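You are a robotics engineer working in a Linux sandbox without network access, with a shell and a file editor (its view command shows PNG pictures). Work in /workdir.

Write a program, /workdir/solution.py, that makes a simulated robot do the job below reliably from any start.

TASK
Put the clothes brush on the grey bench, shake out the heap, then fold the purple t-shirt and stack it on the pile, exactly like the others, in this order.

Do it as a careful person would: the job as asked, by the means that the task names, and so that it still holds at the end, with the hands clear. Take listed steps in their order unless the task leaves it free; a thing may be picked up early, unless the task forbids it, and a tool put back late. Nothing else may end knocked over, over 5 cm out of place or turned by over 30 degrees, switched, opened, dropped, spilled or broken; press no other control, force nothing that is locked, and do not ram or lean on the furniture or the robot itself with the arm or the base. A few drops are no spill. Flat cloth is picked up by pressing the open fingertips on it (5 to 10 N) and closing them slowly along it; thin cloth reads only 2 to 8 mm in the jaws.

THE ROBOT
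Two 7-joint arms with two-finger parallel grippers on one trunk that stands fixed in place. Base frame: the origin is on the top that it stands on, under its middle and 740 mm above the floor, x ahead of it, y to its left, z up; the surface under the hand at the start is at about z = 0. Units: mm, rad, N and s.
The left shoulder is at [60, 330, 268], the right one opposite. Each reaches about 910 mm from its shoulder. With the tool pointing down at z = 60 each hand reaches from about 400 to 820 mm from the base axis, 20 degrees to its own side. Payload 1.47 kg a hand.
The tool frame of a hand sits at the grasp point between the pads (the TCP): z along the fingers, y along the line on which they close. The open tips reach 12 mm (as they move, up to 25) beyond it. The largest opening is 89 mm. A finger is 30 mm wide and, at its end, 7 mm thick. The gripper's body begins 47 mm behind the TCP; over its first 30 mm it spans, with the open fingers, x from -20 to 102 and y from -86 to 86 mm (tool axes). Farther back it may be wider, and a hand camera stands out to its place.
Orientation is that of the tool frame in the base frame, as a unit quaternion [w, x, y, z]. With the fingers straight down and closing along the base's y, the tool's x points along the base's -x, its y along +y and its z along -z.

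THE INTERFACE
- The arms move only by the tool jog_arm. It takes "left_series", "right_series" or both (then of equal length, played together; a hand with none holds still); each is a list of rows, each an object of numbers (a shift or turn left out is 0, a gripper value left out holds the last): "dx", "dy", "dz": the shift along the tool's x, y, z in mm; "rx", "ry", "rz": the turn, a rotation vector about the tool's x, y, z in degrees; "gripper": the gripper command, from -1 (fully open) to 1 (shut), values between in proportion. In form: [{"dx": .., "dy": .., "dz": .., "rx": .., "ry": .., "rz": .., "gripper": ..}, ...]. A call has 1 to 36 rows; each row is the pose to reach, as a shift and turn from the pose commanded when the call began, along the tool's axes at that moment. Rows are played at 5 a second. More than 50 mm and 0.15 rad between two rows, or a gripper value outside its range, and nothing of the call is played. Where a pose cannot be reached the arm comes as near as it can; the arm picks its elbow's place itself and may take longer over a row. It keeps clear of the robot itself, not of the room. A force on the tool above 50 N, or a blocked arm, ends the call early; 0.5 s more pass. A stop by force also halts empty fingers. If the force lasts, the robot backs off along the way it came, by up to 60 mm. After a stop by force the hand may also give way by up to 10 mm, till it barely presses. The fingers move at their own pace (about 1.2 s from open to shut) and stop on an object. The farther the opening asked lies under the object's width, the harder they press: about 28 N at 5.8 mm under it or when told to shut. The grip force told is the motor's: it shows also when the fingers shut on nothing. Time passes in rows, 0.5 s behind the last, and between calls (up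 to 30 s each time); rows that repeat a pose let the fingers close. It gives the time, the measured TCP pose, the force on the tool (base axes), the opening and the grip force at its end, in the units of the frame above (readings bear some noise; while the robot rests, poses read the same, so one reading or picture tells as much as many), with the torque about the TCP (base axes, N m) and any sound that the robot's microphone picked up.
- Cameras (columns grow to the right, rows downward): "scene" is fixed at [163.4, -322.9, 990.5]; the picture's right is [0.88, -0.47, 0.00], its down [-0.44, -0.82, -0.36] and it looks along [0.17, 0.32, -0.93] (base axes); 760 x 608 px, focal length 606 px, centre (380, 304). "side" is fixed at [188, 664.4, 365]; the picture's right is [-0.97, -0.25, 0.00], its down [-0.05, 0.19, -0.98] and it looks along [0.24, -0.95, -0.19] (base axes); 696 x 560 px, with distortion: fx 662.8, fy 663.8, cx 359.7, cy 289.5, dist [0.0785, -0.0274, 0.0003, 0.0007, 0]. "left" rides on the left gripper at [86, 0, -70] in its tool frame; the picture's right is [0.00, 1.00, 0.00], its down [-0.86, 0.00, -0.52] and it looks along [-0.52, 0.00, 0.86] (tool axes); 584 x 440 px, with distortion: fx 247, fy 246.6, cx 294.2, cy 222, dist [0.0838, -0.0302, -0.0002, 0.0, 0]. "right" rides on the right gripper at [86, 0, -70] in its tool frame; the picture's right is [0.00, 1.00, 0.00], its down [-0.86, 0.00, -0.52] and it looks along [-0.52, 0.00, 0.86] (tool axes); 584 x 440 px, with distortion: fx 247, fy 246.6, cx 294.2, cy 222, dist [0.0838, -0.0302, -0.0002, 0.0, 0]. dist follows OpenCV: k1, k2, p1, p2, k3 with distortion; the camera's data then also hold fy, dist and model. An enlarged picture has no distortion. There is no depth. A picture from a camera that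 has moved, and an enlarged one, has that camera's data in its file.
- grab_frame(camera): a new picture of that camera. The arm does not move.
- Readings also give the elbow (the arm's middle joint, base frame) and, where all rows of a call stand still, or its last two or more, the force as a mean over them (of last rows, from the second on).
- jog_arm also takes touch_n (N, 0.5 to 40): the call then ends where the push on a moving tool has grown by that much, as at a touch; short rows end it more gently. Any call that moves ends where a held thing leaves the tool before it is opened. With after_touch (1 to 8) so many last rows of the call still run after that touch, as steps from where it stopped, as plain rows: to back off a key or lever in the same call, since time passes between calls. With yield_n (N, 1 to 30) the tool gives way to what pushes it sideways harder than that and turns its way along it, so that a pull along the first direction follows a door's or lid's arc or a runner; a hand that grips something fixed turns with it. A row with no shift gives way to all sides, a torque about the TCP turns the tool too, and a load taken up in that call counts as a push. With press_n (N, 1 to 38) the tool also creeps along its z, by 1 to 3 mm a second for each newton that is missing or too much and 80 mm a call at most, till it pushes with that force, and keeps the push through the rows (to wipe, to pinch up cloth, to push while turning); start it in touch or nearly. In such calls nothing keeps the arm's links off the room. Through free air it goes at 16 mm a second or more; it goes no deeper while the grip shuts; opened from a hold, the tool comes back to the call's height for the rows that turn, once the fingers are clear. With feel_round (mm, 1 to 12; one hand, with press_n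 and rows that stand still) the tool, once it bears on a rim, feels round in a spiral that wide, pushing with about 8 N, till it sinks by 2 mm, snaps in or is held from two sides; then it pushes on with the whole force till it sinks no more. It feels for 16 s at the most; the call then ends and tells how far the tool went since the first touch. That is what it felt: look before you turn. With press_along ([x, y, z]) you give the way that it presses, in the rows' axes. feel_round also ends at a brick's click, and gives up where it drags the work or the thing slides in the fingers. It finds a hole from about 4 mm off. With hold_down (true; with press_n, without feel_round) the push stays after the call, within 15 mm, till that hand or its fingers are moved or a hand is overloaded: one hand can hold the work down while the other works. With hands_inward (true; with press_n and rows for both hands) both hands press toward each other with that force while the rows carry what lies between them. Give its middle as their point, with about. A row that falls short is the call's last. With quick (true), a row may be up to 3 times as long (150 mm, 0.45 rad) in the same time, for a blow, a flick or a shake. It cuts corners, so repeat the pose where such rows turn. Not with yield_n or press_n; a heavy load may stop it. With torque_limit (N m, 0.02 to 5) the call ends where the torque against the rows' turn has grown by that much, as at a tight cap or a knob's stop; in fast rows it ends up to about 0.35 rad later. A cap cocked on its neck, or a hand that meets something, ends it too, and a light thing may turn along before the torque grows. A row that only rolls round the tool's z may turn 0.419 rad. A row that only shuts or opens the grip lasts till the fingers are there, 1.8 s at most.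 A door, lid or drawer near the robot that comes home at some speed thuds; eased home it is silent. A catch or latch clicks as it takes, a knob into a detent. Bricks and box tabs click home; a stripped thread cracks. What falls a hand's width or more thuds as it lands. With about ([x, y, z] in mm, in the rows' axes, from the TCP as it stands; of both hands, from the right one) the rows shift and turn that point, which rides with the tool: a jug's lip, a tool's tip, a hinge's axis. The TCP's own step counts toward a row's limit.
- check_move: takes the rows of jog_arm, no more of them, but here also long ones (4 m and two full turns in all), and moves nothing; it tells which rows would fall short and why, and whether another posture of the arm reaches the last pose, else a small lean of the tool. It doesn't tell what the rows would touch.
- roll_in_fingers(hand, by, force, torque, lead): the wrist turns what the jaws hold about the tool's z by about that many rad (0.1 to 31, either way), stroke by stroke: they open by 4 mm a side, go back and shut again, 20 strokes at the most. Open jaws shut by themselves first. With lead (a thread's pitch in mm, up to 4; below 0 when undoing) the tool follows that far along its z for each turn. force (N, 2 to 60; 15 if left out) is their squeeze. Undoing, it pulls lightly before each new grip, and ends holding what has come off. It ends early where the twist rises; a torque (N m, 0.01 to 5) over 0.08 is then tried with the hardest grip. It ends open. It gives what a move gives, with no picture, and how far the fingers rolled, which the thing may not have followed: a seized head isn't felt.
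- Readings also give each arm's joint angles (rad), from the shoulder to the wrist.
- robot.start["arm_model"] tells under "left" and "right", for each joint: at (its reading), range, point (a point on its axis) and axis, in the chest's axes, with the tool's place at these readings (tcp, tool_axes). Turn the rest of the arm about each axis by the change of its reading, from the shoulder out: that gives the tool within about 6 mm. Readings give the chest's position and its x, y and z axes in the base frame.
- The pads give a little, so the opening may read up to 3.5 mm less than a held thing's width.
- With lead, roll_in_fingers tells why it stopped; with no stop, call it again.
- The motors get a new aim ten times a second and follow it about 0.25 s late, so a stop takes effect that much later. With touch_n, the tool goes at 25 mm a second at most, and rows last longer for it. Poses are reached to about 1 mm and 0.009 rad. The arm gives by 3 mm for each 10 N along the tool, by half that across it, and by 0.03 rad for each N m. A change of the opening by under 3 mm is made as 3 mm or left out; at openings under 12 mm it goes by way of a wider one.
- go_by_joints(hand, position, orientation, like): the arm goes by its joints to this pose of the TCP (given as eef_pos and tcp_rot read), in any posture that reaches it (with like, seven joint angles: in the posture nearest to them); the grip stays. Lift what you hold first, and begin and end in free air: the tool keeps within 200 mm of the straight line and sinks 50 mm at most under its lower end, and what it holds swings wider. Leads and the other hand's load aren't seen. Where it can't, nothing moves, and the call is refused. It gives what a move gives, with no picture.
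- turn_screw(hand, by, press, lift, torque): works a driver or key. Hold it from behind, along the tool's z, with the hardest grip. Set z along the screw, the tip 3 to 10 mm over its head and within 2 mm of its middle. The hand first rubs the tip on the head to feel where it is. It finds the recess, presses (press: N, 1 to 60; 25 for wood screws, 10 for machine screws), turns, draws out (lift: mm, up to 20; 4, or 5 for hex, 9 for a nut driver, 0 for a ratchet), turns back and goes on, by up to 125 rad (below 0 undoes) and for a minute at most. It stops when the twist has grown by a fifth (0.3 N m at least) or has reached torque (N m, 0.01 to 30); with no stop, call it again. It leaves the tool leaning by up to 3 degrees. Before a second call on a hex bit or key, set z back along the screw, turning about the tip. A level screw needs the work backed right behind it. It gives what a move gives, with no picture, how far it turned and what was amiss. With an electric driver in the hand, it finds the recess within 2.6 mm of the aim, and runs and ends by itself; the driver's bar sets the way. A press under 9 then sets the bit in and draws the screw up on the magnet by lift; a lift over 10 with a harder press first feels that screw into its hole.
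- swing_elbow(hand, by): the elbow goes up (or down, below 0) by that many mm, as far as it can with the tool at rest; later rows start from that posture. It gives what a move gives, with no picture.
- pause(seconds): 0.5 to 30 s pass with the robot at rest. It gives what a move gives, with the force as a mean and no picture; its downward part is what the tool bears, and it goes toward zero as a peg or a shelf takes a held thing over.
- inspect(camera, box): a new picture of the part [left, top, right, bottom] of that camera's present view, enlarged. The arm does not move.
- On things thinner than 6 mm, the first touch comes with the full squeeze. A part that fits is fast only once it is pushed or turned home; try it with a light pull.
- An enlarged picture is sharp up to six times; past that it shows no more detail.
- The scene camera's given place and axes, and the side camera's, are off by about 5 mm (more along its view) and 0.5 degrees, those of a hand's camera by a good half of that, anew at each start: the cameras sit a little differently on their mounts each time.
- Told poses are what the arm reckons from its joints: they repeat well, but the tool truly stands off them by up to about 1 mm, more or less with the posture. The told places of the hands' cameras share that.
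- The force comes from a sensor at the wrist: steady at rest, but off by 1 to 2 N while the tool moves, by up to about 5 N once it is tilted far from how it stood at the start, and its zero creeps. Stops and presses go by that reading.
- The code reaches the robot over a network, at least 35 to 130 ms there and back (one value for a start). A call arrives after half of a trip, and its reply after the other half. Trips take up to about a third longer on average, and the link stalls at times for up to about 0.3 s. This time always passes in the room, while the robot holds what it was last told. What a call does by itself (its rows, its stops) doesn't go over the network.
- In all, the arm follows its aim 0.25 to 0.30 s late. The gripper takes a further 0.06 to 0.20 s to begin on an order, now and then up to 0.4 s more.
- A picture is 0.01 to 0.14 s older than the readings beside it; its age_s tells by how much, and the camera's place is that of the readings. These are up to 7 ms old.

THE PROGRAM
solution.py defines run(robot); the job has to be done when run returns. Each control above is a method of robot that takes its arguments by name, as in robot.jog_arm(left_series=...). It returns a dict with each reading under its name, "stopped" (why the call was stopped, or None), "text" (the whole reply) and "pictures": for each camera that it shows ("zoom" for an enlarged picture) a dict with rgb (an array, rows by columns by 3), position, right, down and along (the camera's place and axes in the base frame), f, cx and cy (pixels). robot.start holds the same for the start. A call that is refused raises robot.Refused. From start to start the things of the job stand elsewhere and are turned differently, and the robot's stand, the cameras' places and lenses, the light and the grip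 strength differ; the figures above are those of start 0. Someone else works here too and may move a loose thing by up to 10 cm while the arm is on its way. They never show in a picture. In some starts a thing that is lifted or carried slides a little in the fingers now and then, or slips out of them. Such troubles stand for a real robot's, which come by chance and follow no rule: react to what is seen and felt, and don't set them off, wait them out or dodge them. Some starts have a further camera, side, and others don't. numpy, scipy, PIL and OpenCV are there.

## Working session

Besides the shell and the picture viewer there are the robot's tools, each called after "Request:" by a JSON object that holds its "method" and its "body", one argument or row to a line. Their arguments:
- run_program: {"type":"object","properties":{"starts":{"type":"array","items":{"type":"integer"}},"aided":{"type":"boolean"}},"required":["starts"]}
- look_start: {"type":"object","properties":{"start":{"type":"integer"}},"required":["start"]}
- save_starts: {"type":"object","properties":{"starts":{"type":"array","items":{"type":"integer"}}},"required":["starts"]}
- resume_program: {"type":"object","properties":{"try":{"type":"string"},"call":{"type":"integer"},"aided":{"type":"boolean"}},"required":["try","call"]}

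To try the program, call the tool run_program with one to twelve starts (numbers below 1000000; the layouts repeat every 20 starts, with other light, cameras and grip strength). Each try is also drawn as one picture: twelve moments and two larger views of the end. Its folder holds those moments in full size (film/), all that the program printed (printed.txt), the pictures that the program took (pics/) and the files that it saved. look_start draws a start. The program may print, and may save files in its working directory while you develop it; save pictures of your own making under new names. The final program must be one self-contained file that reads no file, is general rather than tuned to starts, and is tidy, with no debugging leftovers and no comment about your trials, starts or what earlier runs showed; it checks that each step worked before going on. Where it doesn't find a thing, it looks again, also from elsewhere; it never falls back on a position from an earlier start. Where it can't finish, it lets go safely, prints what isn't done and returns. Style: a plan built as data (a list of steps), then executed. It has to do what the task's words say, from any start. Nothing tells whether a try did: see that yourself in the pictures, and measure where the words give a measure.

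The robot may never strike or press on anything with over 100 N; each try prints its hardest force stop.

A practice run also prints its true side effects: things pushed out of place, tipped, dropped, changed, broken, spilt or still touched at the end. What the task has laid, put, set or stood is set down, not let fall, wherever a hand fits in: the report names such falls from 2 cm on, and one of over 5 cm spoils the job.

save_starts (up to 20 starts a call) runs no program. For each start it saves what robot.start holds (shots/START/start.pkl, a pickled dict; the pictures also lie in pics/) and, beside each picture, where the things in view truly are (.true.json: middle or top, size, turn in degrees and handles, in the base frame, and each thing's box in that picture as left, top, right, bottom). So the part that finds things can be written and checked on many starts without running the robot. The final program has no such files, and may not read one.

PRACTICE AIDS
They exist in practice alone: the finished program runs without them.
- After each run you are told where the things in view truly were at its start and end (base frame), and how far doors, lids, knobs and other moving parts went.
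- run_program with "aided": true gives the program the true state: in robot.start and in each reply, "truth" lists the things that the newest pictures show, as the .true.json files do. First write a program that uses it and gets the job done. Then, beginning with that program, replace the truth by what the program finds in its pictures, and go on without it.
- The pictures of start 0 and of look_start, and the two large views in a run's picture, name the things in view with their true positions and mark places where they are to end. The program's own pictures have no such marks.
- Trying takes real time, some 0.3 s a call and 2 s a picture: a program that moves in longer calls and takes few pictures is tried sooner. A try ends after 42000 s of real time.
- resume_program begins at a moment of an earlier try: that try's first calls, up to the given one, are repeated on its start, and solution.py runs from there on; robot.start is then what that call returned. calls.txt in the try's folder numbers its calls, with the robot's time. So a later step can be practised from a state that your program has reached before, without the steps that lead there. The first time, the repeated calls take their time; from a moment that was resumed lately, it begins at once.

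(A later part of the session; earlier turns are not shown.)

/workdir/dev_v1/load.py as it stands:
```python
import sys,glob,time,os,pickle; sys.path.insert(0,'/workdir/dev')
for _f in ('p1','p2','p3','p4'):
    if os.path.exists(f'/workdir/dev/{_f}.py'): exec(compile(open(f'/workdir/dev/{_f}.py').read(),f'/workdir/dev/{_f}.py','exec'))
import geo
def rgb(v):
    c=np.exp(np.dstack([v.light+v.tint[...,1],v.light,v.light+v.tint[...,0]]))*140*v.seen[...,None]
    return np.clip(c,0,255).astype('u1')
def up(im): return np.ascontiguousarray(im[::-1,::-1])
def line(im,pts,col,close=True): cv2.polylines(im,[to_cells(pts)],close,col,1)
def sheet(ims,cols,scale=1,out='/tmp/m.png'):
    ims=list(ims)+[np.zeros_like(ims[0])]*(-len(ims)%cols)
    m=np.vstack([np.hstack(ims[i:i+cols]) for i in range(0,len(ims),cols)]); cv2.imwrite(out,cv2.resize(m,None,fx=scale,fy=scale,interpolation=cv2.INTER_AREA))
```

```bash
cd /workdir && cat dev/dbg.py sim/mock.py sim/par.sh
```

```text
import time as _time, functools as _ft, traceback as _tb, builtins as _bi
DBG = dict(mock=None, limit=None, job=None, n=0, hours=2.6)
_run = run
class _Limit(BaseException): pass
def _fmt(v):
    if isinstance(v, np.ndarray): return str(v.round(1).tolist())
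    if isinstance(v, (float, np.floating)): return f'{v:.1f}'
    if isinstance(v, dict): return '{' + ', '.join(f'{k}: {_fmt(x)}' for k, x in v.items()) + '}'
    if isinstance(v, (list, tuple)): return '(' + ', '.join(map(_fmt, v)) + ')'
    if isinstance(v, Box): return f'Box{_fmt((v.middle, v.size, v.angle))}'
    if isinstance(v, (str, int, bool, type(None), np.integer, np.bool_)): return str(v)
    return type(v).__name__
PLAN[8].tries = 1
def log(*a): _bi.print(f"{DBG['job'].arms.now['clock']:6.1f}", *map(_fmt, a), file=DBG['log'], flush=True)
def _after(cls, name, fn):
    old = getattr(cls, name)
    @_ft.wraps(old)
    def new(self, *a, **k):
        r = old(self, *a, **k)
        try: fn(self, r, *a, **k)
        except Exception: log('dbg error', _tb.format_exc())
        return r
    setattr(cls, name, new)
def _image(shirt):
    v = shirt.view
    im = np.clip(np.exp(np.dstack([v.light + v.tint[..., 1], v.light, v.light + v.tint[..., 0]])) * 190 * v.seen[..., None], 0, 255).astype('u1')
    for c in to_cells(shirt.edge): im[c[1], c[0]] = (0, 255, 255)
    return im
def _save(im, tag):
    r = DBG['job'].room; a, b = to_cells([r.near + 60, r.left - 1120]), to_cells([r.back + 20, r.left + 40]); a = np.maximum(a, 0)
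    im = np.ascontiguousarray(im[a[1]:b[1], a[0]:b[0]][::-1, ::-1]); DBG['n'] += 1
    cv2.putText(im, f"{DBG['n']} {DBG['job'].arms.now['clock']:.0f}s {tag}", (3, 14), 0, .45, (0, 255, 0)); cv2.imwrite(f"d{DBG['n']:02d}.png", im)
def _shirt(self, r, *a, **k):
    DBG['shirt'] = self; _save(_image(self), f'area {area(self.mask) / 1000:.0f} hid {self.hidden:.0f}')
def _fit(self, r, *a, **k):
    f = self.fit; im = _image(f.shirt)
    for part, c in ((f.main, (0, 255, 0)), (f.flap, (255, 200, 0))):
        for p in to_cells(part.place(SEAM)[f.flat(part) > 0]): im[p[1], p[0]] = c
    cv2.polylines(im, [to_cells(f.hold.ends)], False, (0, 0, 255))
    for p in to_cells(f.shirt.printed()): im[p[1], p[0]] = (255, 255, 255)
    spots = f.spots()
    for s in spots.values(): cv2.circle(im, to_cells(s[0]).tolist(), 4, (0, 128, 255))
    DBG['n'] -= 1; _save(im, f'fit {f.score:.0f} up {f.face_up()} hid {f.shirt.hidden:.0f}')
    log('FIT', DBG['n'], f.score, 'held', f.held, 'up', f.face_up(), 'ends', f.fold_ends(), list(spots))
    if m := DBG['mock']:
        log('   true held', DBG.get('held'))
def _send(self, r, rows, options):
    n = self.now; DBG['calls'] = DBG.get('calls', 0) + 1
    log('  jog', len(rows), options, n['stopped'] or '', *[f"| {h[0]} {self.pose(h)[:5].round().astype(int).tolist()} gap {self.gap(h)} g{n[h + '_grip_force']} F{n[h + '_force']} q3 {n[h + '_joint angles'][2]:.1f}" for h in rows[0]])
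    if 'short' in n['text']: log('   TEXT', n['text'][:420].replace('\n', ' / '))
    if (m := DBG['mock']) and all(m.att.values()): DBG['held'] = np.array([m.c.U[m.att[h][0]].mean(0)[::-1] for h in HANDS])
    if DBG['limit'](): raise _Limit
_after(Shirt, '__init__', _shirt); _after(Job, 'see_fit', _fit); _after(Arms, 'send', _send)
def _trace(name):
    old = getattr(Job, name)
    @_ft.wraps(old)
    def new(self, *a, **k):
        log('>', name, a, k or '')
        r = old(self, *a, **k)
        if r is not None: log('<', name, r)
        return r
    setattr(Job, name, new)
for _n in 'find grasp free_place pinch scoop lay shake_and_trail stretch lay_toward lay_away best_pair second_fold check_shape note_hold carry_tray see_collar end_spots'.split():
    if hasattr(Job, _n): _trace(_n)
def _step(step):
    old = step.action
    def new(job):
        DBG['job'] = job; DBG['step'] = step.name; log('=====', step.name, f"real {(_time.time() - DBG['t0']) / 60:.0f} min")
        if DBG['mock']: DBG['mock'].tag = step.name
        if step.name == DBG.get('until'): raise _Limit
        try: return old(job)
        except Exception as e: log('!!!!!', step.name, repr(e)); raise
    step.action = new
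for _s in PLAN: _step(_s)
def _shot(job, tag):
    if DBG['mock']: return
    DBG['s'] = DBG.get('s', 0) + 1; ims = []
    for cam in ('scene', 'side'):
        if cam in job.robot.start['pictures']: ims.append(cv2.resize(job.robot.grab_frame(camera=cam)['pictures'][cam]['rgb'][..., ::-1], (700, 560)))
    im = np.hstack(ims); cv2.putText(im, f"s{DBG['s']} {job.arms.now['clock']:.0f}s {tag}", (3, 550), 0, .9, (0, 255, 0), 2); cv2.imwrite(f"s{DBG['s']:02d}.jpg", im); log('SHOT', DBG['s'], tag)
for _n in ('shake_and_trail', 'stretch', 'see_shirt', 'see_packet', 'scoop', 'see_collar'): _after(Job, _n, lambda self, r, *a, _n=_n, **k: _shot(self, _n))
_after(Arms, 'unwind', lambda self, r, hand, pose: log('UNWIND', hand, self.now[hand + '_joint angles']))
_carry = Arms.carry
def _carry2(self, path, **k):
    job = DBG['job']
    if DBG.get('step', '').startswith(('stack', 'fold the hem')) and path[0].get('z') in (40, 45):
        bar = self.bar(); _carry(self, [path[0], {'place': bar[:2] + 0.15 * (path[1]['place'] - bar[:2]), 'z': 95}], **k); _shot(job, 'lifted')
        if not DBG['mock']: [job.robot.grab_frame(camera=h) for h in HANDS]
        r = _carry(self, path[1:], **k)
        if DBG['step'].startswith('stack'): _shot(job, 'hang')
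        return r
    return _carry(self, path, **k)
Arms.carry = _carry2
_check = Job.check_shape
def _check2(self, shirt, box, size, tolerance, stray):
    try: _check(self, shirt, box, size, tolerance, stray)
    except Trouble as t:
        log('LENIENT', str(t)); _check(self, shirt, box, size, (90, 90) if size[0] < 500 else (70, 45), 90 if size[0] < 500 else 60)
Job.check_shape = _check2
_VAR = {}
def run(robot):
    import os, re
    SCOOP.update(_VAR.get(int(re.findall(r'\d+', os.getcwd())[-1]) % 20, {}))
    DBG.update(log=open('log.txt', 'w'), n=0, t0=_time.time())
    if not DBG['mock']: DBG['limit'] = lambda: _time.time() - DBG['t0'] > DBG['hours'] * 3600 or DBG['job'].arms.now['clock'] > DBG.get('clock', 1e9)
    try: _run(robot)
    except _Limit: print('limit')
import sys,os,time,pickle,traceback
os.environ['OMP_NUM_THREADS']='1'; os.environ['OPENBLAS_NUM_THREADS']='1'
sys.path.insert(0,'/workdir/sim'); exec(open('/workdir/dev/load.py').read()); cv2.setNumThreads(1)
from cloth import Cloth,K,f4
def heap(seed,c):
    fn=f'/workdir/sim/heap{seed}_{c}.npy'
    if not os.path.exists(fn):
        r=np.random.RandomState(seed); q=Cloth(c=c); q.X[:,1]-=300
        def go(ids,d,T):
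            q.W[:]=1; q.W[ids]=0; q.V[ids,:3]=np.array(d)/T
            for _ in range(int(T*50)): q.advance(20)
        for k in range(2):
            ids=[r.randint(q.n)]; go(ids,[0,0,750],1.2); go(ids,[0,0,0],.4)
            for _ in range(4): go(ids,[*r.randn(2)*60,-170],.4)
            go([],[0,0,0],.6)
        np.save(fn,q.X)
    X=np.load(fn); X[:,:2]-=(X[:,:2].max(0)+X[:,:2].min(0))/2; return X
def col(t,l): return 150*np.exp(np.array([t[0]+.02,0,t[1]-.08])+l)
class Thing:
    def __init__(s,name,box,z,h): s.name,s.box,s.z,s.h=name,box,z,h
class Mock:
    class Refused(Exception): pass
    def __init__(s,no,seed=0,c=20,layers=99,fine=0):
        s.fine=fine; s.cc=c
        s.rnd=np.random.RandomState(seed*100+no); T=geo.truth(no); S=geo.start(no); s.layers=layers
        cx,cy=[t for n,t in T.items() if 'bench' in n][0]['top'][:2]; s.room=Room(cx-390,cx+400,cy-690,cy+690)
        g=lambda k:[t for n,t in T.items() if k in n]
        p=g('pink')[0]; b=g('brush')[0]; t=g('tray')
        bx=lambda t,size,ref:Box(np.array(t['centre'][:2]),size,wrap(t.get('turn',t.get('turn_deg',0))+ref,0,180))
        s.pile=Thing('pile',Box(np.array(p['centre'][:2]),(372,286),wrap(p['yaw']+90,0,180)),0,44)
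        s.brush=Thing('brush',Box(np.array(b['centre'][:2]),(126,42),b['yaw']),44,30)
        s.tray=Thing('tray',Box(np.array(t[0]['centre'][:2]) if t else np.array([cx+20,cy+520.]),(310,230),wrap(t[0]['yaw'],0,180) if t else 5),0,50); s.tray0=s.tray.box.middle.copy()
        s.c=Cloth(c=c); X=heap((no+seed*7)%20,23); X[:,:2]=turned(X[:,:2],s.rnd.uniform(0,360))
        lo,hi=s.pile.box.corners()[:,1].max(),s.tray.box.corners()[:,1].min()
        X[:,:2]+=[cx,(lo+hi)/2]; X[:,2]+=40; s.c.X[:]=X; s.c.wall,s.c.left=s.room.back,s.room.left
        s.p={h:np.array(S[h+'_eef_pos'],float) for h in HANDS}; s.R={h:Rotation.from_quat(np.roll(S[h+'_tcp_rot'],-1)) for h in HANDS}
        s.g=dict.fromkeys(HANDS,89.); s.aimg=dict(s.g); s.att={h:None for h in HANDS}; s.rigid={h:None for h in HANDS}; s.stop={h:0. for h in HANDS}
        s.scooping=False; s.final=dict(s.g); s.t=0; s.awake=0; s.still=0; s.film=[]; s.film3=[]; s.F={h:np.zeros(3) for h in HANDS}; s.warned={}; s.moved=False; s.npic=0; s.tag=''
        s.err={h:(s.rnd.randn(3)*1.6,Rotation.from_rotvec(s.rnd.randn(3)*.003)) for h in HANDS}
        s.obstacles(); s.idle(1); s.awake=0; s.still=99; s.start=s.read()
    def obstacles(s):
        o=[]
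        for t in (s.pile,s.tray):
            if t.z<50: o+=[[*t.box.middle,0,math.sin(math.radians(t.box.angle))],[t.box.size[0]/2-10,t.box.size[1]/2-10,t.z+t.h,10]]
        for h in HANDS: o+=[[*SHOULDER[h][:2],0,0],[0,0,330,65]]
        o+=[[0,0,0,0],[0,0,900,35]]
        s.c.OB=np.array(o,'f4')
    def tip(s,h): return s.p[h]+s.R[h].apply([0,0,TIP])
    def read(s,stopped=None):
        d=dict(clock=s.t,stopped=stopped,text='',pictures={})
        for h in HANDS:
            w=s.p[h]-s.R[h].apply([76,0,247])-SHOULDER[h]; l=length(w); up=np.array([0,0,1.])-w*w[2]/l/l
            d.update({h+'_eef_pos':s.p[h].tolist(),h+'_tcp_rot':np.roll(s.R[h].as_quat(),1).tolist(),h+'_finger_gap':round(s.g[h],1),h+'_force':s.F[h].round(1).tolist(),h+'_grip_force':28.*(s.g[h]>s.aimg[h]+.5),
                      h+'_joint angles':[0]*7,h+'_elbow':SHOULDER[h]+w*.45+up/length(up)*math.sqrt(max(330**2-l*l/4,0))})
        return d
    def warn(s,k,v):
        if v<s.warned.get(k,(0,))[0]: s.warned[k]=(round(float(v)),round(s.t),s.tag)
    def check(s):
        B={}
        for h in HANDS:
            w=s.p[h]-s.R[h].apply([0,0,247]); out=direction(outward(h,s.tip(h))); f=s.R[h].apply([0,0,1]); w=w-76*np.array([*(out*-f[2]),f[:2]@out])
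            s.warn('reach '+h,649-length(w-SHOULDER[h]))
            b=B[h]=s.tip(h)+s.R[h].apply(HULL[:,:3]); r=HULL[:,3]
            s.warn('wall '+h,min((s.room.back-b[:,0]-r).min(),(b[:,1]-s.room.right-r).min()))
            s.warn('shelf '+h,(np.maximum(s.room.back-300-b[:,0],700-b[:,2])-r).min())
            s.warn('floor '+h,(b[1:,2]-r[1:]).min())
            for o in HANDS: s.warn('base '+h,(np.hypot(length(b[:,:2]-SHOULDER[o][:2]),np.maximum(b[:,2]-330,0))-r-65).min())
            s.warn('pole '+h,(length(b[:,:2])-r-35).min())
            s.warn('roll '+h,170-abs(wrap(bearing(s.R[h].apply([1,0,0])) -bearing(out))) if f[2]<-.8 else 0)
            for t in (s.tray,s.pile):
                if s.rigid[h] is not t and 'tray' not in s.tag and 'room' not in s.tag and 'stack' not in s.tag: s.warn(t.name+' '+h,(np.hypot(np.maximum(t.box.distance(b[:,:2]),0),np.maximum(b[:,2]-t.z-t.h,0))-r*[.2,1,1,1,1,1]).min())
        T=s.tray.box
        for o in HANDS: s.warn('tray-base',T.distance(SHOULDER[o][:2])-65)
        s.warn('tray-wall',min(s.room.back-T.corners()[:,0].max(),T.corners()[:,1].min()-s.room.right)); s.warn('tray-pole',T.distance(np.zeros(2))-45)
        s.warn('hands',(length(B['left'][:,None]-B['right'][None])-HULL[:,3]-HULL[:,3:]).min()-15)
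    def cloth(s,dt=.02):
        c=s.c; c.W[:]=1; held=False
        for h in HANDS:
            if s.att[h]:
                ids,loc,side,g0=s.att[h]; q=loc.copy(); k=min(1,s.g[h]/g0); q[:,1]=side*(s.g[h]/2-1)+(loc[:,1]-side*g0/2)*k; 
                c.W[ids]=0; c.V[ids,:3]=(s.tip(h)+s.R[h].apply(q)-c.X[ids,:3])/dt; held|=np.abs(c.V[ids]).max()>1
        if held: s.still=0
        if s.still<15:
            c.advance(20); s.awake+=dt; s.moved=True; s.still=s.still+1 if np.percentile(np.abs(c.V[:,:3]).max(1),99)<12 else 0
            for h in HANDS: s.F[h]=.7*s.F[h]+.3*(c.F[s.att[h][0],:3].sum(0) if s.att[h] else 0)
            m=c.X[:,2]>-5
            s.warn('cloth on tray',(np.maximum(s.tray.box.distance(c.X[:,:2]),c.X[:,2]-s.tray.z-s.tray.h)-3).min())
        s.t+=dt
    def idle(s,T):
        for _ in range(int(T*50)): s.fingers(); s.cloth()
    def top(s,h,xy=None):
        t=s.tip(h); z=44. if s.pile.box.distance(t[:2])<0 else 0.; q=s.R[h].inv().apply(s.c.X[:,:3]-t)
        m=(np.abs(q[:,0])<22)&(np.abs(np.abs(q[:,1])-s.g[h]/2)<12)
        return z,m,q
    def fingers(s):
        for h in HANDS:
            g,a=s.g[h],s.aimg[h]
            if a<g and s.final[h]<5 and not s.att[h] and not s.rigid[h] and g>20:
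                t=s.tip(h); s.stop[h]=0
                if s.brush.box.distance(t[:2])<-8 and t[2]<s.brush.z+25: s.rigid[h]=s.brush; s.stop[h]=39
                elif abs(s.tray.box.distance(t[:2]))<18 and t[2]<s.tray.z+40: s.rigid[h]=s.tray; s.stop[h]=2.8
                else:
                    z,m,q=s.top(h); deep=25 if s.scooping else 9; m&=q[:,2]<deep
                    if m.any():
                        ids=np.nonzero(m)[0]; side=np.sign(q[ids,1])
                        if len(set(side))==1:
                            far=np.nonzero((np.abs(q[:,0])<22)&(q[:,1]*-side[0]>0)&(np.abs(q[:,1])<g/2)&(q[:,2]<deep))[0]; q[far,1]=-side[0]*g/2; ids=np.r_[ids,far]; side=np.sign(q[ids,1])
                        s.att[h]=(ids,q[ids],side,g); s.stop[h]=min(2+len(ids)*.35,12)
                if s.rigid[h]: r=s.rigid[h]; r.rel=(s.R[h].inv().apply([*(r.box.middle-t[:2]),r.z-t[2]]),r.box.angle-bearing(s.R[h].apply([0,1,0])))
            if a>g+.01 and g>s.stop[h]+3:
                if s.att[h]: s.att[h]=None; s.still=0; s.F[h]*=0
                if s.rigid[h]: r=s.rigid[h]; r.z=44. if s.pile.box.distance(r.box.middle)<0 else 0.; r.box.angle=wrap(r.box.angle,0,180); s.rigid[h]=None; s.obstacles()
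                s.stop[h]=0
            s.g[h]=max(g+np.clip(a-g,-1.5,1.5),min(s.stop[h],g))
            if r:=s.rigid[h]:
                q=s.tip(h)+s.R[h].apply(r.rel[0]); r.box.middle=q[:2]; r.z=q[2]; r.box.angle=r.rel[1]+bearing(s.R[h].apply([0,1,0]))
                if r is s.tray: s.obstacles()
    def jog_arm(s,left_series=None,right_series=None,quick=False,touch_n=None,press_n=None):
        ser={h:x for h,x in zip(HANDS,(left_series,right_series)) if x}; n={len(x) for x in ser.values()}
        if len(n)>1 or not 1<=min(n)<=36 or (quick and press_n): raise s.Refused('rows')
        n=min(n); P={};Q={};G={}; dur=np.full(n,.2)
        for h,x in ser.items():
            a=np.array([[0]*6+[1-2*s.aimg[h]/89]]+[[r[k] for k in('dx','dy','dz','rx','ry','rz','gripper')] for r in x]); r=Rotation.from_rotvec(a[:,3:6],degrees=True)
            d=length(np.diff(a[:,:3],axis=0)); w=(r[:-1].inv()*r[1:]).magnitude()
            if d.max()>50*(1+2*quick) or w.max()>.15*(1+2*quick) or np.abs(a[:,6]).max()>1: raise s.Refused(f'row too long {d.max():.0f} {w.max():.2f}')
            P[h]=s.p[h]+s.R[h].apply(a[:,:3]); Q[h]=s.R[h]*r; G[h]=(1-a[:,6])*44.5; s.final[h]=G[h][-1]; s.scooping=not press_n
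            if touch_n: dur=np.maximum(dur,d/25)
            dur=np.maximum(dur,np.where((d<.5)&(np.abs(np.diff(G[h]))>12),np.abs(np.diff(G[h]))/74+.2,0))
            if press_n:
                z,m,q=s.top(h); t=s.tip(h); z+=min(1+m.sum()*.5,max(s.c.X[m,2].max()-z,0)*.6+1) if m.any() else 0
                z=t[2]-3 if n==2 else z; s.warn('press start '+h,22-(t[2]-z)); P[h][1:,2]-=min(t[2]-z,22); dur[0]=1.5
        T=np.r_[0,np.cumsum(dur)]; sl={h:Slerp(T,Q[h]) for h in ser}; F0={h:s.F[h].copy() for h in HANDS}; why=None; end=T[-1]; t=0; u=np.zeros(2); cut=1e9
        while t<end+.5:
            t+=.02; 
            for h in ser:
                ta=min(max(t-.13,0),end,cut); k=.14 if t<end+.4 else .6
                s.p[h]=s.p[h]+k*(np.array([np.interp(ta,T,x) for x in P[h].T])-s.p[h]); s.R[h]=s.R[h]*Rotation.from_rotvec(k*(s.R[h].inv()*sl[h](ta)).as_rotvec())
                s.aimg[h]=G[h][min(np.searchsorted(T,max(t-.1,1e-3)),n)]
                r=s.rigid[h]; hit=r and r.z<(44 if s.pile.box.distance(r.box.middle)<0 else 0)-.5
                hit=hit or (touch_n and s.tip(h)[2]<(44 if s.pile.box.distance(s.tip(h)[:2])<0 else 0))
                if touch_n and all(s.att.values()):
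                    a,b=(s.att[k][0] for k in HANDS); hit=hit or (length(s.c.X[a,None,:3]-s.c.X[None,b,:3])-length(s.c.U[a,None]-s.c.U[None,b])).max()>4
                if touch_n and not why and (hit or length(s.F[h]-F0[h])>touch_n): why='touch'; end=min(t,end); cut=ta
                if length(s.F[h])>15: s.warn('pull '+h,-length(s.F[h]))
            s.fingers(); s.cloth()
            if round(t*50)%10==0: s.check()
            if s.fine and round(t*50)%s.fine==0: s.snap()
        s.idle(.14); s.snap(); return s.read(why)
    def go_by_joints(s,hand,position,orientation,like):
        s.p[hand]=np.array(position); s.R[hand]=Rotation.from_quat(np.roll(orientation,-1)); s.t+=3; return s.read()
    def pause(s,seconds): s.idle(seconds); return s.read()
    def grab_frame(s,camera):
        s.idle(.3); s.npic+=1; h=camera; R=s.R[h]; ax=np.array([[0,1,0],[-.857,0,-.515],[-.515,0,.857]]); told=R.apply(ax); pos=s.p[h]+R.apply([86,0,-70])
        A=(R*s.err[h][1]).apply(ax); E=pos+R.apply(s.err[h][0]); w,hh,f=584,440,247.
        u,v=np.meshgrid(np.arange(w,dtype='f4'),np.arange(hh,dtype='f4')); d=np.dstack([(u-294)/f,(v-222)/f,np.ones_like(u)])@A.astype('f4')
        k=np.where(d[...,2]<-.01,-E[2]/np.minimum(d[...,2],-.01),1e4); x,y=E[0]+k*d[...,0],E[1]+k*d[...,1]; r=s.room
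        im=np.empty((hh,w,3),'f4'); im[:]=col((0,0),0); im[(x<r.near)|(y>r.left)]=col((.1,-.2),-.6); im[(x>r.back-3)]=col((0,0),-1); im[(x>r.back+6)|((y<r.right)&(x>r.near))]=col((.03,-.05),.25)
        Z=np.where((x>r.near)&(y<r.left),k+2,1e4).astype('f4'); O=np.zeros((hh,w,4),'f4')
        def S(X): q=(X-E)@A.T; return f4(np.c_[294+f*q[:,0]/q[:,2],222+f*q[:,1]/q[:,2],q[:,2]])
        for t,name,sz in ((s.pile,'pile',(340,276)),(s.tray,'tray',None),(s.brush,'brush',None)):
            b=Box(t.box.at(-8),sz,t.box.angle) if sz else t.box; gx,gy=np.meshgrid(np.linspace(-.5,.5,7),np.linspace(-.5,.5,7))
            X=np.c_[b.middle+turned(np.c_[gx.ravel()*b.size[0],gy.ravel()*b.size[1]],b.angle),np.full(49,t.z+t.h)]; i=np.array([a*7+c for a in range(6) for c in range(6)])
            Z0=Z.copy(); K['raster'](72,np.r_[np.c_[i,i+1,i+7],np.c_[i+1,i+8,i+7]].astype('i4').copy(),S(X),f4(X),w,hh,Z,O); im[Z<Z0]=col(COLOURS[name],-.3)
        c=s.c; Z0=Z.copy(); K['raster'](len(c.T),c.T,S(c.X[:,:3]),f4(np.c_[c.U,np.abs(c.N[:,2])]),w,hh,Z,O); m=Z<Z0; o=O[m]
        pr=(o[:,3]>0)&((((np.abs(o[:,0])-52)/42)**2+((o[:,1]-208)/30)**2<1)|((np.abs(o[:,0])<95)&(np.abs(o[:,1]-186)<4)))
        im[m]=np.where(pr[:,None],col((.09,.33),-1.3),col(COLOURS['shirt'],-.7))*(.7+.3*o[:,2:3])
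        im=np.clip(cv2.GaussianBlur(im,(0,0),.6)+s.rnd.randn(hh,w,3)*2,0,255).astype('u1')
        d=s.read(); d['pictures']={h:dict(rgb=im,position=pos,right=told[0],down=told[1],along=told[2],f=f,cx=294,cy=222)}; return d
    def draw(s,res=5.):
        r=s.room; y0=s.pile.box.middle[1]-200; c=s.c; X=c.X.copy(); N=c.N.copy()
        c.X[:,0],c.X[:,1]=-X[:,1],X[:,0]; bx=(-r.left-60,-r.left+1240,r.near-10,r.back+20); a=c.view((0,1,2),bx,res)
        px=lambda p:np.int32(np.c_[(-p[:,1]-bx[0])/res,(bx[3]-p[:,0])/res])
        for t in (s.pile,s.tray,s.brush): cv2.polylines(a,[px(t.box.corners())],True,(0,90,0))
        cv2.polylines(a,[px(np.array([[r.near,r.left],[r.back,r.left],[r.back,r.right]]))],False,(0,0,0))
        for h in HANDS:
            cv2.circle(a,px(SHOULDER[h][None])[0].tolist(),int(65/res),(90,90,90))
            if s.tip(h)[2]<250 or s.att[h]: cv2.circle(a,px(s.tip(h)[None])[0].tolist(),3,(0,0,0) if h=='left' else (0,200,255),-1)
        if X[:,2].max()>200 and res>4:
            m=-X[:,1].mean(); b=c.view((0,2,1),(m-400,m+400,-20,900),7.); a[-b.shape[0]:,-b.shape[1]:]=b
        c.X[:]=X; cv2.putText(a,f'{s.t:.0f} {s.tag[:14]} z{s.tip("left")[2]:.0f},{s.tip("right")[2]:.0f}',(2,10),0,.35,(0,0,0)); return a
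    def draw3(s):
        c=s.c; X=c.X.copy(); m=(X.max(0)+X.min(0))/2; c.X[:,0],c.X[:,1]=m[1]-X[:,1],X[:,0]-m[0]
        a=np.hstack([c.view((0,1,2),(-360,360,-270,270),3.),c.view((0,2,1),(-360,360,-10,530),3.),c.view((1,2,0),(-270,270,-10,530),3.)]); c.X[:]=X
        cv2.putText(a,f'{s.t:.1f} {s.tag[:14]} z{s.tip("left")[2]:.0f},{s.tip("right")[2]:.0f}',(2,10),0,.35,(0,0,0)); return a
    def snap(s):
        if s.moved and s.awake>0 and s.fine: s.film3.append(s.draw3())
        if s.moved and s.awake>0: s.film.append(s.draw()); s.moved=False
    def judge(s):
        q=s.pile.box.local(s.c.X[:,:2]); lo,hi=q.min(0),q.max(0); off=np.r_[lo+[186,143],hi-[186,143]]
        neck=np.argmin(length(s.c.U-[0,10])); near=length(q-q[neck])<14
        chest=np.argmin(length(s.c.U-[0,150])); K['normals'](s.c.n,len(s.c.T),s.c.X,s.c.T,s.c.N)
        ok=np.abs(off).max()<25 and np.abs(hi-lo-[372,286]).max()<25 and s.c.X[neck,2]>s.c.X[near,2].max()-3 and s.c.N[chest,2]<-.5 and q[neck,0]>100 and abs(q[neck,1])<30
        return f'{"OK  " if ok else "FAIL"} edges {off.round().astype(int).tolist()} neck {q[neck].round().tolist()} z {s.c.X[:,2].min():.0f}..{s.c.X[:,2].max():.0f} tray {length(s.tray.box.middle-s.tray0):.0f} awake {s.awake:.0f}s t {s.t:.0f} pics {s.npic}'
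def cheat(job,m,pair):
    r=m.rnd; side=r.choice([1,-1]); P={'side':[(623,211*side),(66,190*side)],'diag':[(623,211*side),(170,-332*side)],'sleeves':[(170,332),(170,-332)]}[pair]
    P=(np.array(P,float)+r.randn(2,2)*6)[::-1]; w=length(P[0]-P[1]); y=sum(job.lane)/2
    job.arms.move({h:[dict(place=[265,y+SIDE[h]*(w/2-8)],z=600,heading=r.choice([0,45*SIDE[h]]),opening=0)] for h in HANDS})
    c=m.c; U=c.U[:,::-1]; e=(P[0]-P[1])/w; a=(U-P.mean(0))@e; b=(U-P.mean(0))@turned(e,90); f=r.choice([1,-1])
    c.X[:,0]=265+f*12*np.tanh(b/12); c.X[:,1]=y+a*(w-16)/w; c.X[:,2]=600-np.maximum(np.abs(b)-6,0); c.V[:]=0
    for h,p in zip(HANDS,P):
        ids=np.nonzero(length(U-p)<20)[0]; m.att[h]=(ids,m.R[h].inv().apply(c.X[ids,:3]-m.tip(h))*[1,0,1],np.sign(r.randn(len(ids)))*0,60); m.g[h]=m.stop[h]=4; job.arms.holding.add(h)
    m.still=0; job.arms.now=m.pause(.5); job.stretch(w-60); job.lay_toward() if pair=='side' else job.lay_away(np.abs((PATTERN-P[0])@turned(e,90)).max())
def cheat_strip(job,m,w=272,off=0):
    from lab import fold
    fn=f'/tmp/cs_{m.cc}_{w}_{off}.npy'; c=m.c
    if not os.path.exists(fn):
        q=Cloth(c=m.cc); X=q.X; X[:,2]=40; fold(X,0,w/2-12+off,1,33); fold(X,0,-w/2+20+off,-1,25); X[:,2]=X[:,2].max()+2-X[:,2]; X[:,1]*=-1
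        for _ in range(110): q.advance(20)
        np.save(fn,X)
    X=np.load(fn); X[:,0]+=job.nearest_x([job.hem_y+600,job.hem_y+25])-PLEAT-X[:,0].min(); X[:,1]+=job.hem_y-X[:,1].min(); c.X[:]=X; c.V[:]=0; m.still=0; job.arms.now=m.pause(.3)
    job.seen=job.see_shirt(z=8); job.strip=job.seen.folded(90); log('STRIP',job.strip)
exec(compile(open('/workdir/dev/dbg.py').read(),'/workdir/dev/dbg.py','exec'))
if __name__=='__main__':
    import contextlib
    kw={a.split('=')[0]:eval(a.split('=')[1]) for a in sys.argv[1:] if '=' in a}; lim=kw.pop('lim',500); pair=kw.pop('pair',0); W=kw.pop('w',272); OFF=kw.pop('off',0); OUT=kw.pop('out',''); SCOOP.update({k:kw.pop(k) for k in list(kw) if k in SCOOP}); DBG['until']={0:None,1:'fold the first side',2:'fold the second side',3:'shake out the heap',4:'fold the hem over',5:'stack the shirt on the pile'}[kw.pop('until',0)]
    for no in [int(a) for a in sys.argv[1:] if '=' not in a]:
        d=f'/tmp/mk/{no}{OUT}'; os.system(f'rm -rf {d}; mkdir -p {d}'); os.chdir(d); t0=time.time(); m=Mock(no,**kw); DBG.update(mock=m,limit=lambda:m.awake>lim)
        if pair==4:
            PLAN[3].action=lambda job:cheat_strip(job,m,W,OFF)
            for k in (4,5,6): PLAN[k].action=lambda job:None
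            PLAN[7].tries=1
        elif pair:
            def once(job):
                DBG['job']=job; m.tag='cheat'; PLAN[3].action=real; cheat(job,m,['','side','diag','sleeves'][pair])
            real=PLAN[3].action; PLAN[3].action=once
        with contextlib.redirect_stdout(open('printed.txt','w')):
            try: run(m)
            except BaseException: print(traceback.format_exc())
        pickle.dump(m.film,open('film.pkl','wb')); pickle.dump(m.film3,open('film3.pkl','wb')); np.save('X.npy',m.c.X); cv2.imwrite('end.png',m.draw(2.))
        print(no,[l.split('Box')[1].split('), ')[0].split('(')[-1] for l in open('log.txt') if 'STRIP' in l or ('check_shape' in l and '(90, 90)' not in l and '(70, 45)' not in l)],m.judge(),f'{time.time()-t0:.0f}s',m.warned); print(''.join('    '+l for l in open('printed.txt') if not l.startswith('done')),end='',flush=True)
#!/bin/bash
# par.sh "opts" starts...
cd /workdir; o=$1; shift; echo "$@" | tr ' ' '\n' | xargs -P2 -I{} sh -c "python3 sim/mock.py {} $o > /tmp/mk_{}.out 2>&1"; for s in "$@"; do cat /tmp/mk_$s.out; done
```

```bash
cd /workdir && ls runs | head -80 && grep -h "TEXT" runs/010*/log.txt | cut -c1-480 | head -20; cat dev/e6.py; cat dev/kin.py
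```

```text
002_start4
003_start0
004_start0
004_start10
004_start3
004_start7
005_start0
005_start3
005_start4
006_start0
006_start1
006_start10
006_start13
006_start14
006_start15
006_start17
006_start18
006_start2
006_start3
006_start6
006_start7
007_start0
007_start12
007_start19
007_start7
008_start10
008_start15
008_start4
008_start9
009_start1
009_start12
009_start13
009_start16
009_start17
009_start5
009_start7
009_start8
010_start0
010_start1
010_start13
010_start18
010_start19
010_start2
010_start3
010_start4
010_start6
010_start7
010_start8
010_start9

import time
LOG = open('log.txt', 'w')
def log(*a): print(*a, file=LOG, flush=True)
def run(robot):
    A = Arms(robot); S = robot.start
    cx, cy = [t for t in S['truth'] if 'bench' in t['name']][0]['top'][:2]
    A.room = Room(cx - 390, cx + 390, cy - 690, cy + 690)
    def st(tag): log(tag, 'clk', A.now['clock'], A.now['stopped'], *[f"| {A.pose(h).round(1).tolist()} F{A.now[h+'_force']} gap {A.gap(h)} g{A.now[h+'_grip_force']}" for h in HANDS])
    for h in HANDS:
        A.unwind(h, [400, SIDE[h] * 330, 360, 0, 24]); st('unwind')
    T = {t['name']: t for r in (S, robot.grab_frame(camera='left'), robot.grab_frame(camera='right')) for t in r['truth']}
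    pl = np.array(T['folded pink t-shirt']['centre'][:2]); tr = np.array(T['laundry tray']['centre'][:2])
    A.move({'right': [dict(place=pl - [45, 0], z=300, heading=0, lean=22)], 'left': [dict(place=[max(tr[0] - 45, 260), max(tr[1], pl[1] + 500)], z=300, heading=0, lean=22)]}); st('look')
    r = [robot.grab_frame(camera=c) for c in HANDS]
    log({t['name']: t.get('centre', t.get('top')) for q in r for t in q['truth']})
    if cy in (-3, -103):
        P = {'left': np.array([cx + 280, cy + 300]), 'right': np.array([cx + 280, cy + 0])}
        for z0, n in ((6, 2), (30, 2), (30, 0)):
            A.move({h: [dict(z=280), dict(place=P[h], heading=90, opening=60), dict(z=z0, speed=70)] if z0 == 6 else [dict(z=z0, opening=60)] for h in HANDS}); st('hover')
            A.move({h: [{}] * n + [dict(opening=0), {}] for h in HANDS}, speed=STEADY, press_n=6); st('press'); log(A.now['text'][:400])
        A.move({h: [dict(z=30, opening=60)] for h in HANDS})
        for v in (5, 3):
            A.move({h: [dict(z=-15)] for h in HANDS}, speed=v, touch_n=5); st('touch'); log(A.now['text'][:300])
            A.move({h: [dict(z=30)] for h in HANDS})
        A.move({h: [dict(z=250)] for h in HANDS})
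class Arm:
    def __init__(s, model, chest):
        s.at = np.array(model['at']); s.range = np.array(model['range'])
        s.pt = np.array(model['point']) + chest; s.ax = np.array([unit(a) for a in model['axis']])
        s.tcp = np.array(model['tcp']) + chest
        s.R0 = Rot.from_matrix(np.array(model['tool_axes']).T).as_matrix()
    def fk(s, q):
        R, t = np.eye(3), np.zeros(3); P = np.empty((7, 3)); A = np.empty((7, 3))
        M = Rot.from_rotvec(s.ax * (np.asarray(q) - s.at)[:, None]).as_matrix()
        for i in range(7):
            P[i] = R @ s.pt[i] + t; A[i] = R @ s.ax[i]
            R = R @ M[i]; t = P[i] - R @ s.pt[i]
        return R @ s.tcp + t, R @ s.R0, P, A
    def ik(s, p, R, q, n=30):
        q = np.array(q, float)
        for _ in range(n):
            c, C, P, A = s.fk(q)
            e = np.r_[(p - c) / 300., Rot.from_matrix(R @ C.T).as_rotvec()]
            if np.abs(e).max() < 1e-3: break
            J = np.vstack([np.cross(A, c - P).T / 300., A.T])
            d = J.T @ np.linalg.solve(J @ J.T + 1e-3 * np.eye(6), e)
            q = np.clip(q + d * min(1, .3 / np.abs(d).max()), s.range[:, 0], s.range[:, 1])
        return q, np.abs(e).max()
```

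```bash
cd /workdir && grep -h -i "short\|did not get\|Refused" runs/010*/log.txt runs/010*/printed.txt | cut -c1-400 | head -20; head -c 1500 runs/010_start0/calls.txt; ls runs/010_start0; grep -h -i "short" runs/*/log.txt runs/*/printed.txt | cut -c1-600 | head
```

```text
 214.4 !!!!! fold the first side Trouble('a hand did not get to its place')
 401.5 !!!!! stack the shirt on the pile Trouble('a hand did not get to its place')
 467.2 !!!!! fold the hem under Trouble('a hand did not get to its place')
 650.8 !!!!! fold the hem under Trouble('a hand did not get to its place')
 427.8 !!!!! stack the shirt on the pile Trouble('a hand did not get to its place')
 372.6 !!!!! stack the shirt on the pile Trouble('a hand did not get to its place')
 529.2 !!!!! stack the shirt on the pile Trouble('a hand did not get to its place')
 284.4 !!!!! fold the hem under Trouble('a hand did not get to its place')
 301.4 !!!!! shake out the heap Refused('row 1 steps farther than a row can; nothing moved')
 536.1 !!!!! fold the hem under Trouble('a hand did not get to its place')
 811.9 !!!!! shake out the heap Trouble('a hand did not get to its place')
could not fold the first side: a hand did not get to its place
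could not stack the shirt on the pile: a hand did not get to its place
could not fold the hem under: a hand did not get to its place
could not fold the hem under: a hand did not get to its place
could not stack the shirt on the pile: a hand did not get to its place
could not stack the shirt on the pile: a hand did not get to its place
could not stack the shirt on the pile: a hand did not get to its place
    raise Trouble("a hand did not get to its place")
<run_path>.Trouble: a hand did not get to its place
1 3.6 s go_by_joints
2 7.0 s go_by_joints
3 7.2 s grab_frame
4 7.4 s grab_frame
5 10.1 s jog_arm
6 11.8 s jog_arm
7 12.0 s grab_frame
8 13.9 s jog_arm
9 14.0 s grab_frame
10 16.2 s jog_arm
11 16.4 s grab_frame
12 18.7 s jog_arm
13 21.2 s jog_arm
14 24.9 s jog_arm
15 29.3 s jog_arm
16 30.4 s jog_arm
17 32.9 s jog_arm
18 37.3 s jog_arm
19 39.2 s jog_arm
20 39.4 s grab_frame
21 41.7 s jog_arm
22 44.2 s jog_arm
23 44.3 s grab_frame
24 46.7 s jog_arm
25 51.8 s jog_arm
26 54.3 s jog_arm
27 56.8 s jog_arm
28 64.3 s jog_arm
29 66.3 s jog_arm
30 68.4 s jog_arm
31 72.0 s jog_arm
32 73.9 s jog_arm
33 74.1 s grab_frame
34 74.3 s grab_frame
35 74.9 s grab_frame
36 75.1 s grab_frame
37 77.2 s jog_arm
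38 79.3 s jog_arm
39 84.0 s jog_arm
40 93.0 s jog_arm
41 93.9 s jog_arm
42 94.0 s grab_frame
43 94.2 s grab_frame
44 98.8 s jog_arm
45 101.8 s jog_arm
46 101.9 s grab_frame
47 102.2 s grab_frame
48 102.6 s grab_frame
49 102.8 s grab_frame
50 105.0 s jog_arm
51 107.3 s jog_arm
52 112.7 s jog_arm
53 121.5 s jog_arm
54 122.6 s jog_arm
55 122.8 s grab_frame
56 122.9 s grab_frame
57 125.1 s jog_arm
58 125.2 s grab_frame
59 127.8 s jog_arm
60 136.5 s jog_arm
61 140.1 s jog_arm
62 144.0 s jog_arm
63 144.2 s grab_frame
64 144.3 s grab_frame
65 147.4 s jog_arm
66 154.9 s jog_arm
67 157.8 s jog_arm
68 157.9 s grab_frame
69 158.0 s grab_frame
70 158.4 s grab_frame
71 158.6 s grab_frame
72 161.8 s jog_arm
73 170.9 s jog_arm
74 175.1 s jog_arm
75 178.8 s jog_arm
76 179.0 s grab_frame
77 179.2 s grab_frame
calls.txt
d01.png
d02.png
d03.png
d04.png
d05.png
d06.png
d07.png
d08.png
d09.png
d10.png
d11.png
d12.png
d13.png
d14.png
d15.png
d16.png
d17.png
d18.png
film
film.png
log.txt
pics
printed.txt
s01.jpg
s02.jpg
s03.jpg
s04.jpg
s05.jpg
s06.jpg
s07.jpg
s08.jpg
s09.jpg
s10.jpg
s11.jpg
s12.jpg
s13.jpg
s14.jpg
s15.jpg
s16.jpg
s17.jpg
s18.jpg
s19.jpg
s20.jpg
s21.jpg
s22.jpg
s23.jpg
s24.jpg
s25.jpg
s26.jpg
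s27.jpg
s28.jpg
s29.jpg
s30.jpg
solution.py
{'stopped': None, 'text': 'left hand would fall short: row 2 (row 2: joint 4 at its end (1 is at the shoulder); short by 139.0 mm and 0.0 rad; no clear posture reaches the last pose from here)', 'left hand would fall short': 'row 2 (row 2: joint 4 at its end (1 is at the shoulder); short by 139.0 mm and 0.0 rad; no clear posture reaches the last pose from here)', 'truth': [{'name': 'clothes brush', 'centre': [345.0, -422.0, 59.0], 'size': [126.0, 42.0, 30.0], 'yaw': -9.0, 'tilt': 0, 'foot_top_z': [44.0, 74.0]}, {'name': 'grey bench', 'top': [345.0, -253.0, 0.0], 'size': [1380.0, 780.0], 'yaw':
HD 0 y -450 left hand would fall short: row 1, 2, 3, 4, 5, 6, 7, 8, 9, 10, 11, 12, 13, 14, 15, 16, 17 (row 1: the arm is stretched; short by 207.0 mm and 0.0 rad; no clear posture reaches the last pose from here)
HD 0 y -300 left hand would fall short: row 1, 2, 3, 4, 13, 14, 15, 16, 17 (row 1: the arm is stretched; short by 51.0 mm and 0.0 rad; no clear posture reaches the last pose from here)
HD 0 y 0 left hand would fall short: row 17 (row 17: the arm would meet the robot's body; short by 25.0 mm and 0.0 rad; no clear posture reaches the last pose from here; it does with the tool turned by [0.0, 0.262, 0.0] rad about the base axes)
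HD 0 y 200 left hand would fall short: row 13, 14, 15, 16, 17 (row 13: the arm would meet the robot's body; short by 18.0 mm and 0.0 rad; no clear posture reaches the last pose from here; it does with the tool turned by [0.524, 0.0, 0.0] rad about the base axes)
HD 0 y 330 left hand would fall short: row 11, 12, 13, 14, 15, 16, 17 (row 11: joint 4 at its end (1 is at the shoulder); short by 10.0 mm and 0.0 rad; no clear posture reaches the last pose from here)
HD 0 y 450 left hand would fall short: row 13, 14, 15, 16, 17 (row 13: joint 4 at its end (1 is at the shoulder); short by 20.0 mm and 0.0 rad; no clear posture reaches the last pose from here; it does with the tool turned by [-0.367, -0.367, 0.0] rad about the base axes)
HD -90 y -450 left hand would fall short: row 1, 2, 3, 4, 5, 6, 7, 8, 9, 10, 11, 12, 13, 14, 15, 16, 17 (row 1: the arm is stretched; short by 209.0 mm and 0.419 rad; no clear posture reaches the last pose from here)
HD -90 y -300 left hand would fall short: row 1, 2, 3, 4, 12, 13, 14, 15, 16, 17 (row 1: the arm is stretched; short by 51.0 mm and 0.122 rad; no clear posture reaches the last pose from here)
HD -90 y 0 left hand would fall short: row 15, 16, 17 (row 15: the arm would meet the robot's body; short by 11.0 mm and 0.0 rad; no clear posture reaches the last pose from here)
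```

```bash
cd /workdir && grep -h -B3 "did not get\|Refused" runs/010*/log.txt | cut -c1-330 | head -70
```

```text
 207.0   jog 15 {}  | l [659, 326, 501, 90, 64] gap 5.3 g4.3 F[0.3, -1.5, -0.3] | r [659, -279, 501, 90, 64] gap 4.3 g27.6 F[-0.3, 2.6, -0.4]
 207.0 > lay ([657.5, 23.8], [240.0, 23.8], 407.5, 14) 
 214.4   jog 28 {}  | l [251, 327, 14, 90, 0] gap 5.0 g3.2 F[0.7, -1.7, 1.0] | r [241, -280, 14, 90, 0] gap 4.3 g27.9 F[1.4, 2.0, 2.1]
 214.4 !!!!! fold the first side Trouble('a hand did not get to its place')
--
 398.4   jog 7 {press_n: 6}  | l [278, -23, 13, -88, 0] gap 5.3 g27.6 F[-0.3, 0.8, 6.5] | r [283, -233, 12, -88, 0] gap 6.3 g22.8 F[-0.1, 0.7, 6.2]
 398.4 > lay_packet ([247.7, -471.3], -4.5, 85.5, 44.0) 
 401.5   jog 28 {}  | l [331, -75, 423, -89, 0] gap 5.0 g28.2 F[0.0, 0.1, 0.1] | r [345, -298, 426, -89, 0] gap 5.9 g21.7 F[-0.3, 0.3, -0.7]
 401.5 !!!!! stack the shirt on the pile Trouble('a hand did not get to its place')
--
 463.0 ===== fold the hem under real 108 min
 463.0 > pinch ({left: ([252.2, 185.3], 2.9), right: ([417.0, 193.7], 2.9)}) {top: 12}
 467.2   jog 7 {quick: True}  | l [254, 185, 81, 3, 0] gap 59.6 g0.0 F[-0.6, -0.7, -0.7] | r [414, 195, 74, 3, 0] gap 59.6 g0.0 F[0.4, 0.9, -0.3]
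 467.2 !!!!! fold the hem under Trouble('a hand did not get to its place')
--
 646.5 ===== fold the hem under real 142 min
 646.5 > pinch ({left: ([400.0, 246.6], -0.0), right: ([247.5, 246.7], -0.0)}) {top: 12}
 650.8   jog 7 {quick: True}  | l [399, 248, 37, 0, 0] gap 60.1 g0.1 F[-0.6, -0.3, -0.6] | r [246, 246, 37, 0, 0] gap 60.1 g0.0 F[0.5, 0.4, 0.0]
 650.8 !!!!! fold the hem under Trouble('a hand did not get to its place')
--
 423.8 SHOT 21 see_packet
 423.8 > pinch ({left: ([212.9, -403.5], -99.8), right: ([172.9, -634.9], -99.8)}) {top: 68.0}
 427.8   jog 13 {quick: True}  | l [218, -312, 172, -86, 2] gap 60.1 g0.1 F[0.6, 0.1, -0.3] | r [184, -625, 176, -95, 1] gap 59.6 g0.1 F[-0.3, 0.2, 0.2]
 427.8 !!!!! stack the shirt on the pile Trouble('a hand did not get to its place')
--
 369.5 SHOT 17 see_packet
 369.5 > pinch ({left: ([223.1, -425.2], -73.1), right: ([268.7, -575.2], -73.1)}) {top: 68.0}
 372.6   jog 13 {quick: True}  | l [223, -329, 173, -62, -2] gap 60.1 g0.1 F[0.0, 0.1, 0.8] | r [268, -576, 157, -73, 0] gap 60.3 g0.0 F[0.0, 0.6, 0.0]
 372.6 !!!!! stack the shirt on the pile Trouble('a hand did not get to its place')
--
 524.5 SHOT 29 hang
 524.5 > lay ([563.1, -355.9], [208.8, -447.5], [390.0, 390.0], 72.0) 
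 529.2   jog 25 {}  | l [187, -335, 72, -76, 0] gap 4.4 g27.7 F[-0.6, 0.0, 0.0] | r [238, -558, 72, -75, 0] gap 6.8 g19.7 F[0.4, 0.1, 0.2]
 529.2 !!!!! stack the shirt on the pile Trouble('a hand did not get to its place')
--
 281.3 ===== fold the hem under real 55 min
 281.3 > pinch ({left: ([277.7, 260.2], 1.6), right: ([390.8, 263.4], 16.6)}) {top: 12}
 284.4   jog 7 {quick: True}  | l [297, 379, 189, 1, -2] gap 59.5 g0.0 F[-0.1, 0.1, -0.4] | r [374, 215, 160, 12, 5] gap 60.2 g0.1 F[-0.1, 0.1, 0.0]
 284.4 !!!!! fold the hem under Trouble('a hand did not get to its place')
--
 300.4   jog 7 {press_n: 6}  | l [458, -15, 7, -41, 0] gap 6.7 g18.5 F[-0.7, -0.9, 6.5]
 300.4 > shake_and_trail (840, 300) 
 301.4   jog 36 {quick: True}  | l [448, -8, 31, -41, 0] gap 6.7 g16.9 F[0.4, -0.3, -0.5]
 301.4 !!!!! shake out the heap Refused('row 1 steps farther than a row can; nothing moved')
--
 532.5 ===== fold the hem under real 107 min
 532.5 > pinch ({left: ([272.3, 254.8], 0.5), right: ([372.7, 255.8], 15.5)}) {top: 12}
 536.1   jog 7 {quick: True}  | l [286, 336, 162, 0, -2] gap 60.5 g0.1 F[-0.1, -0.7, 0.0] | r [371, 256, 105, 16, 0] gap 59.5 g0.0 F[-0.1, -0.2, 0.1]
 536.1 !!!!! fold the hem under Trouble('a hand did not get to its place')
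--
 807.3 ===== shake out the heap real 151 min
 809.8   jog 8 {quick: True}  | l [465, 503, 340, 0, 22] gap 89.0 g0.0 F[0.0, -0.3, -0.8] | r [455, 134, 342, 0, 22] gap 89.0 g0.0 F[-1.0, -0.9, 0.6]
 811.9   jog 4 {quick: True}  | l [465, 502, 339, 0, 0] gap 89.0 g0.1 F[-0.2, -0.3, -0.4] | r [455, 133, 341, 0, 14] gap 89.0 g0.0 F[-0.5, -0.7, 0.3]
 811.9 !!!!! shake out the heap Trouble('a hand did not get to its place')
```

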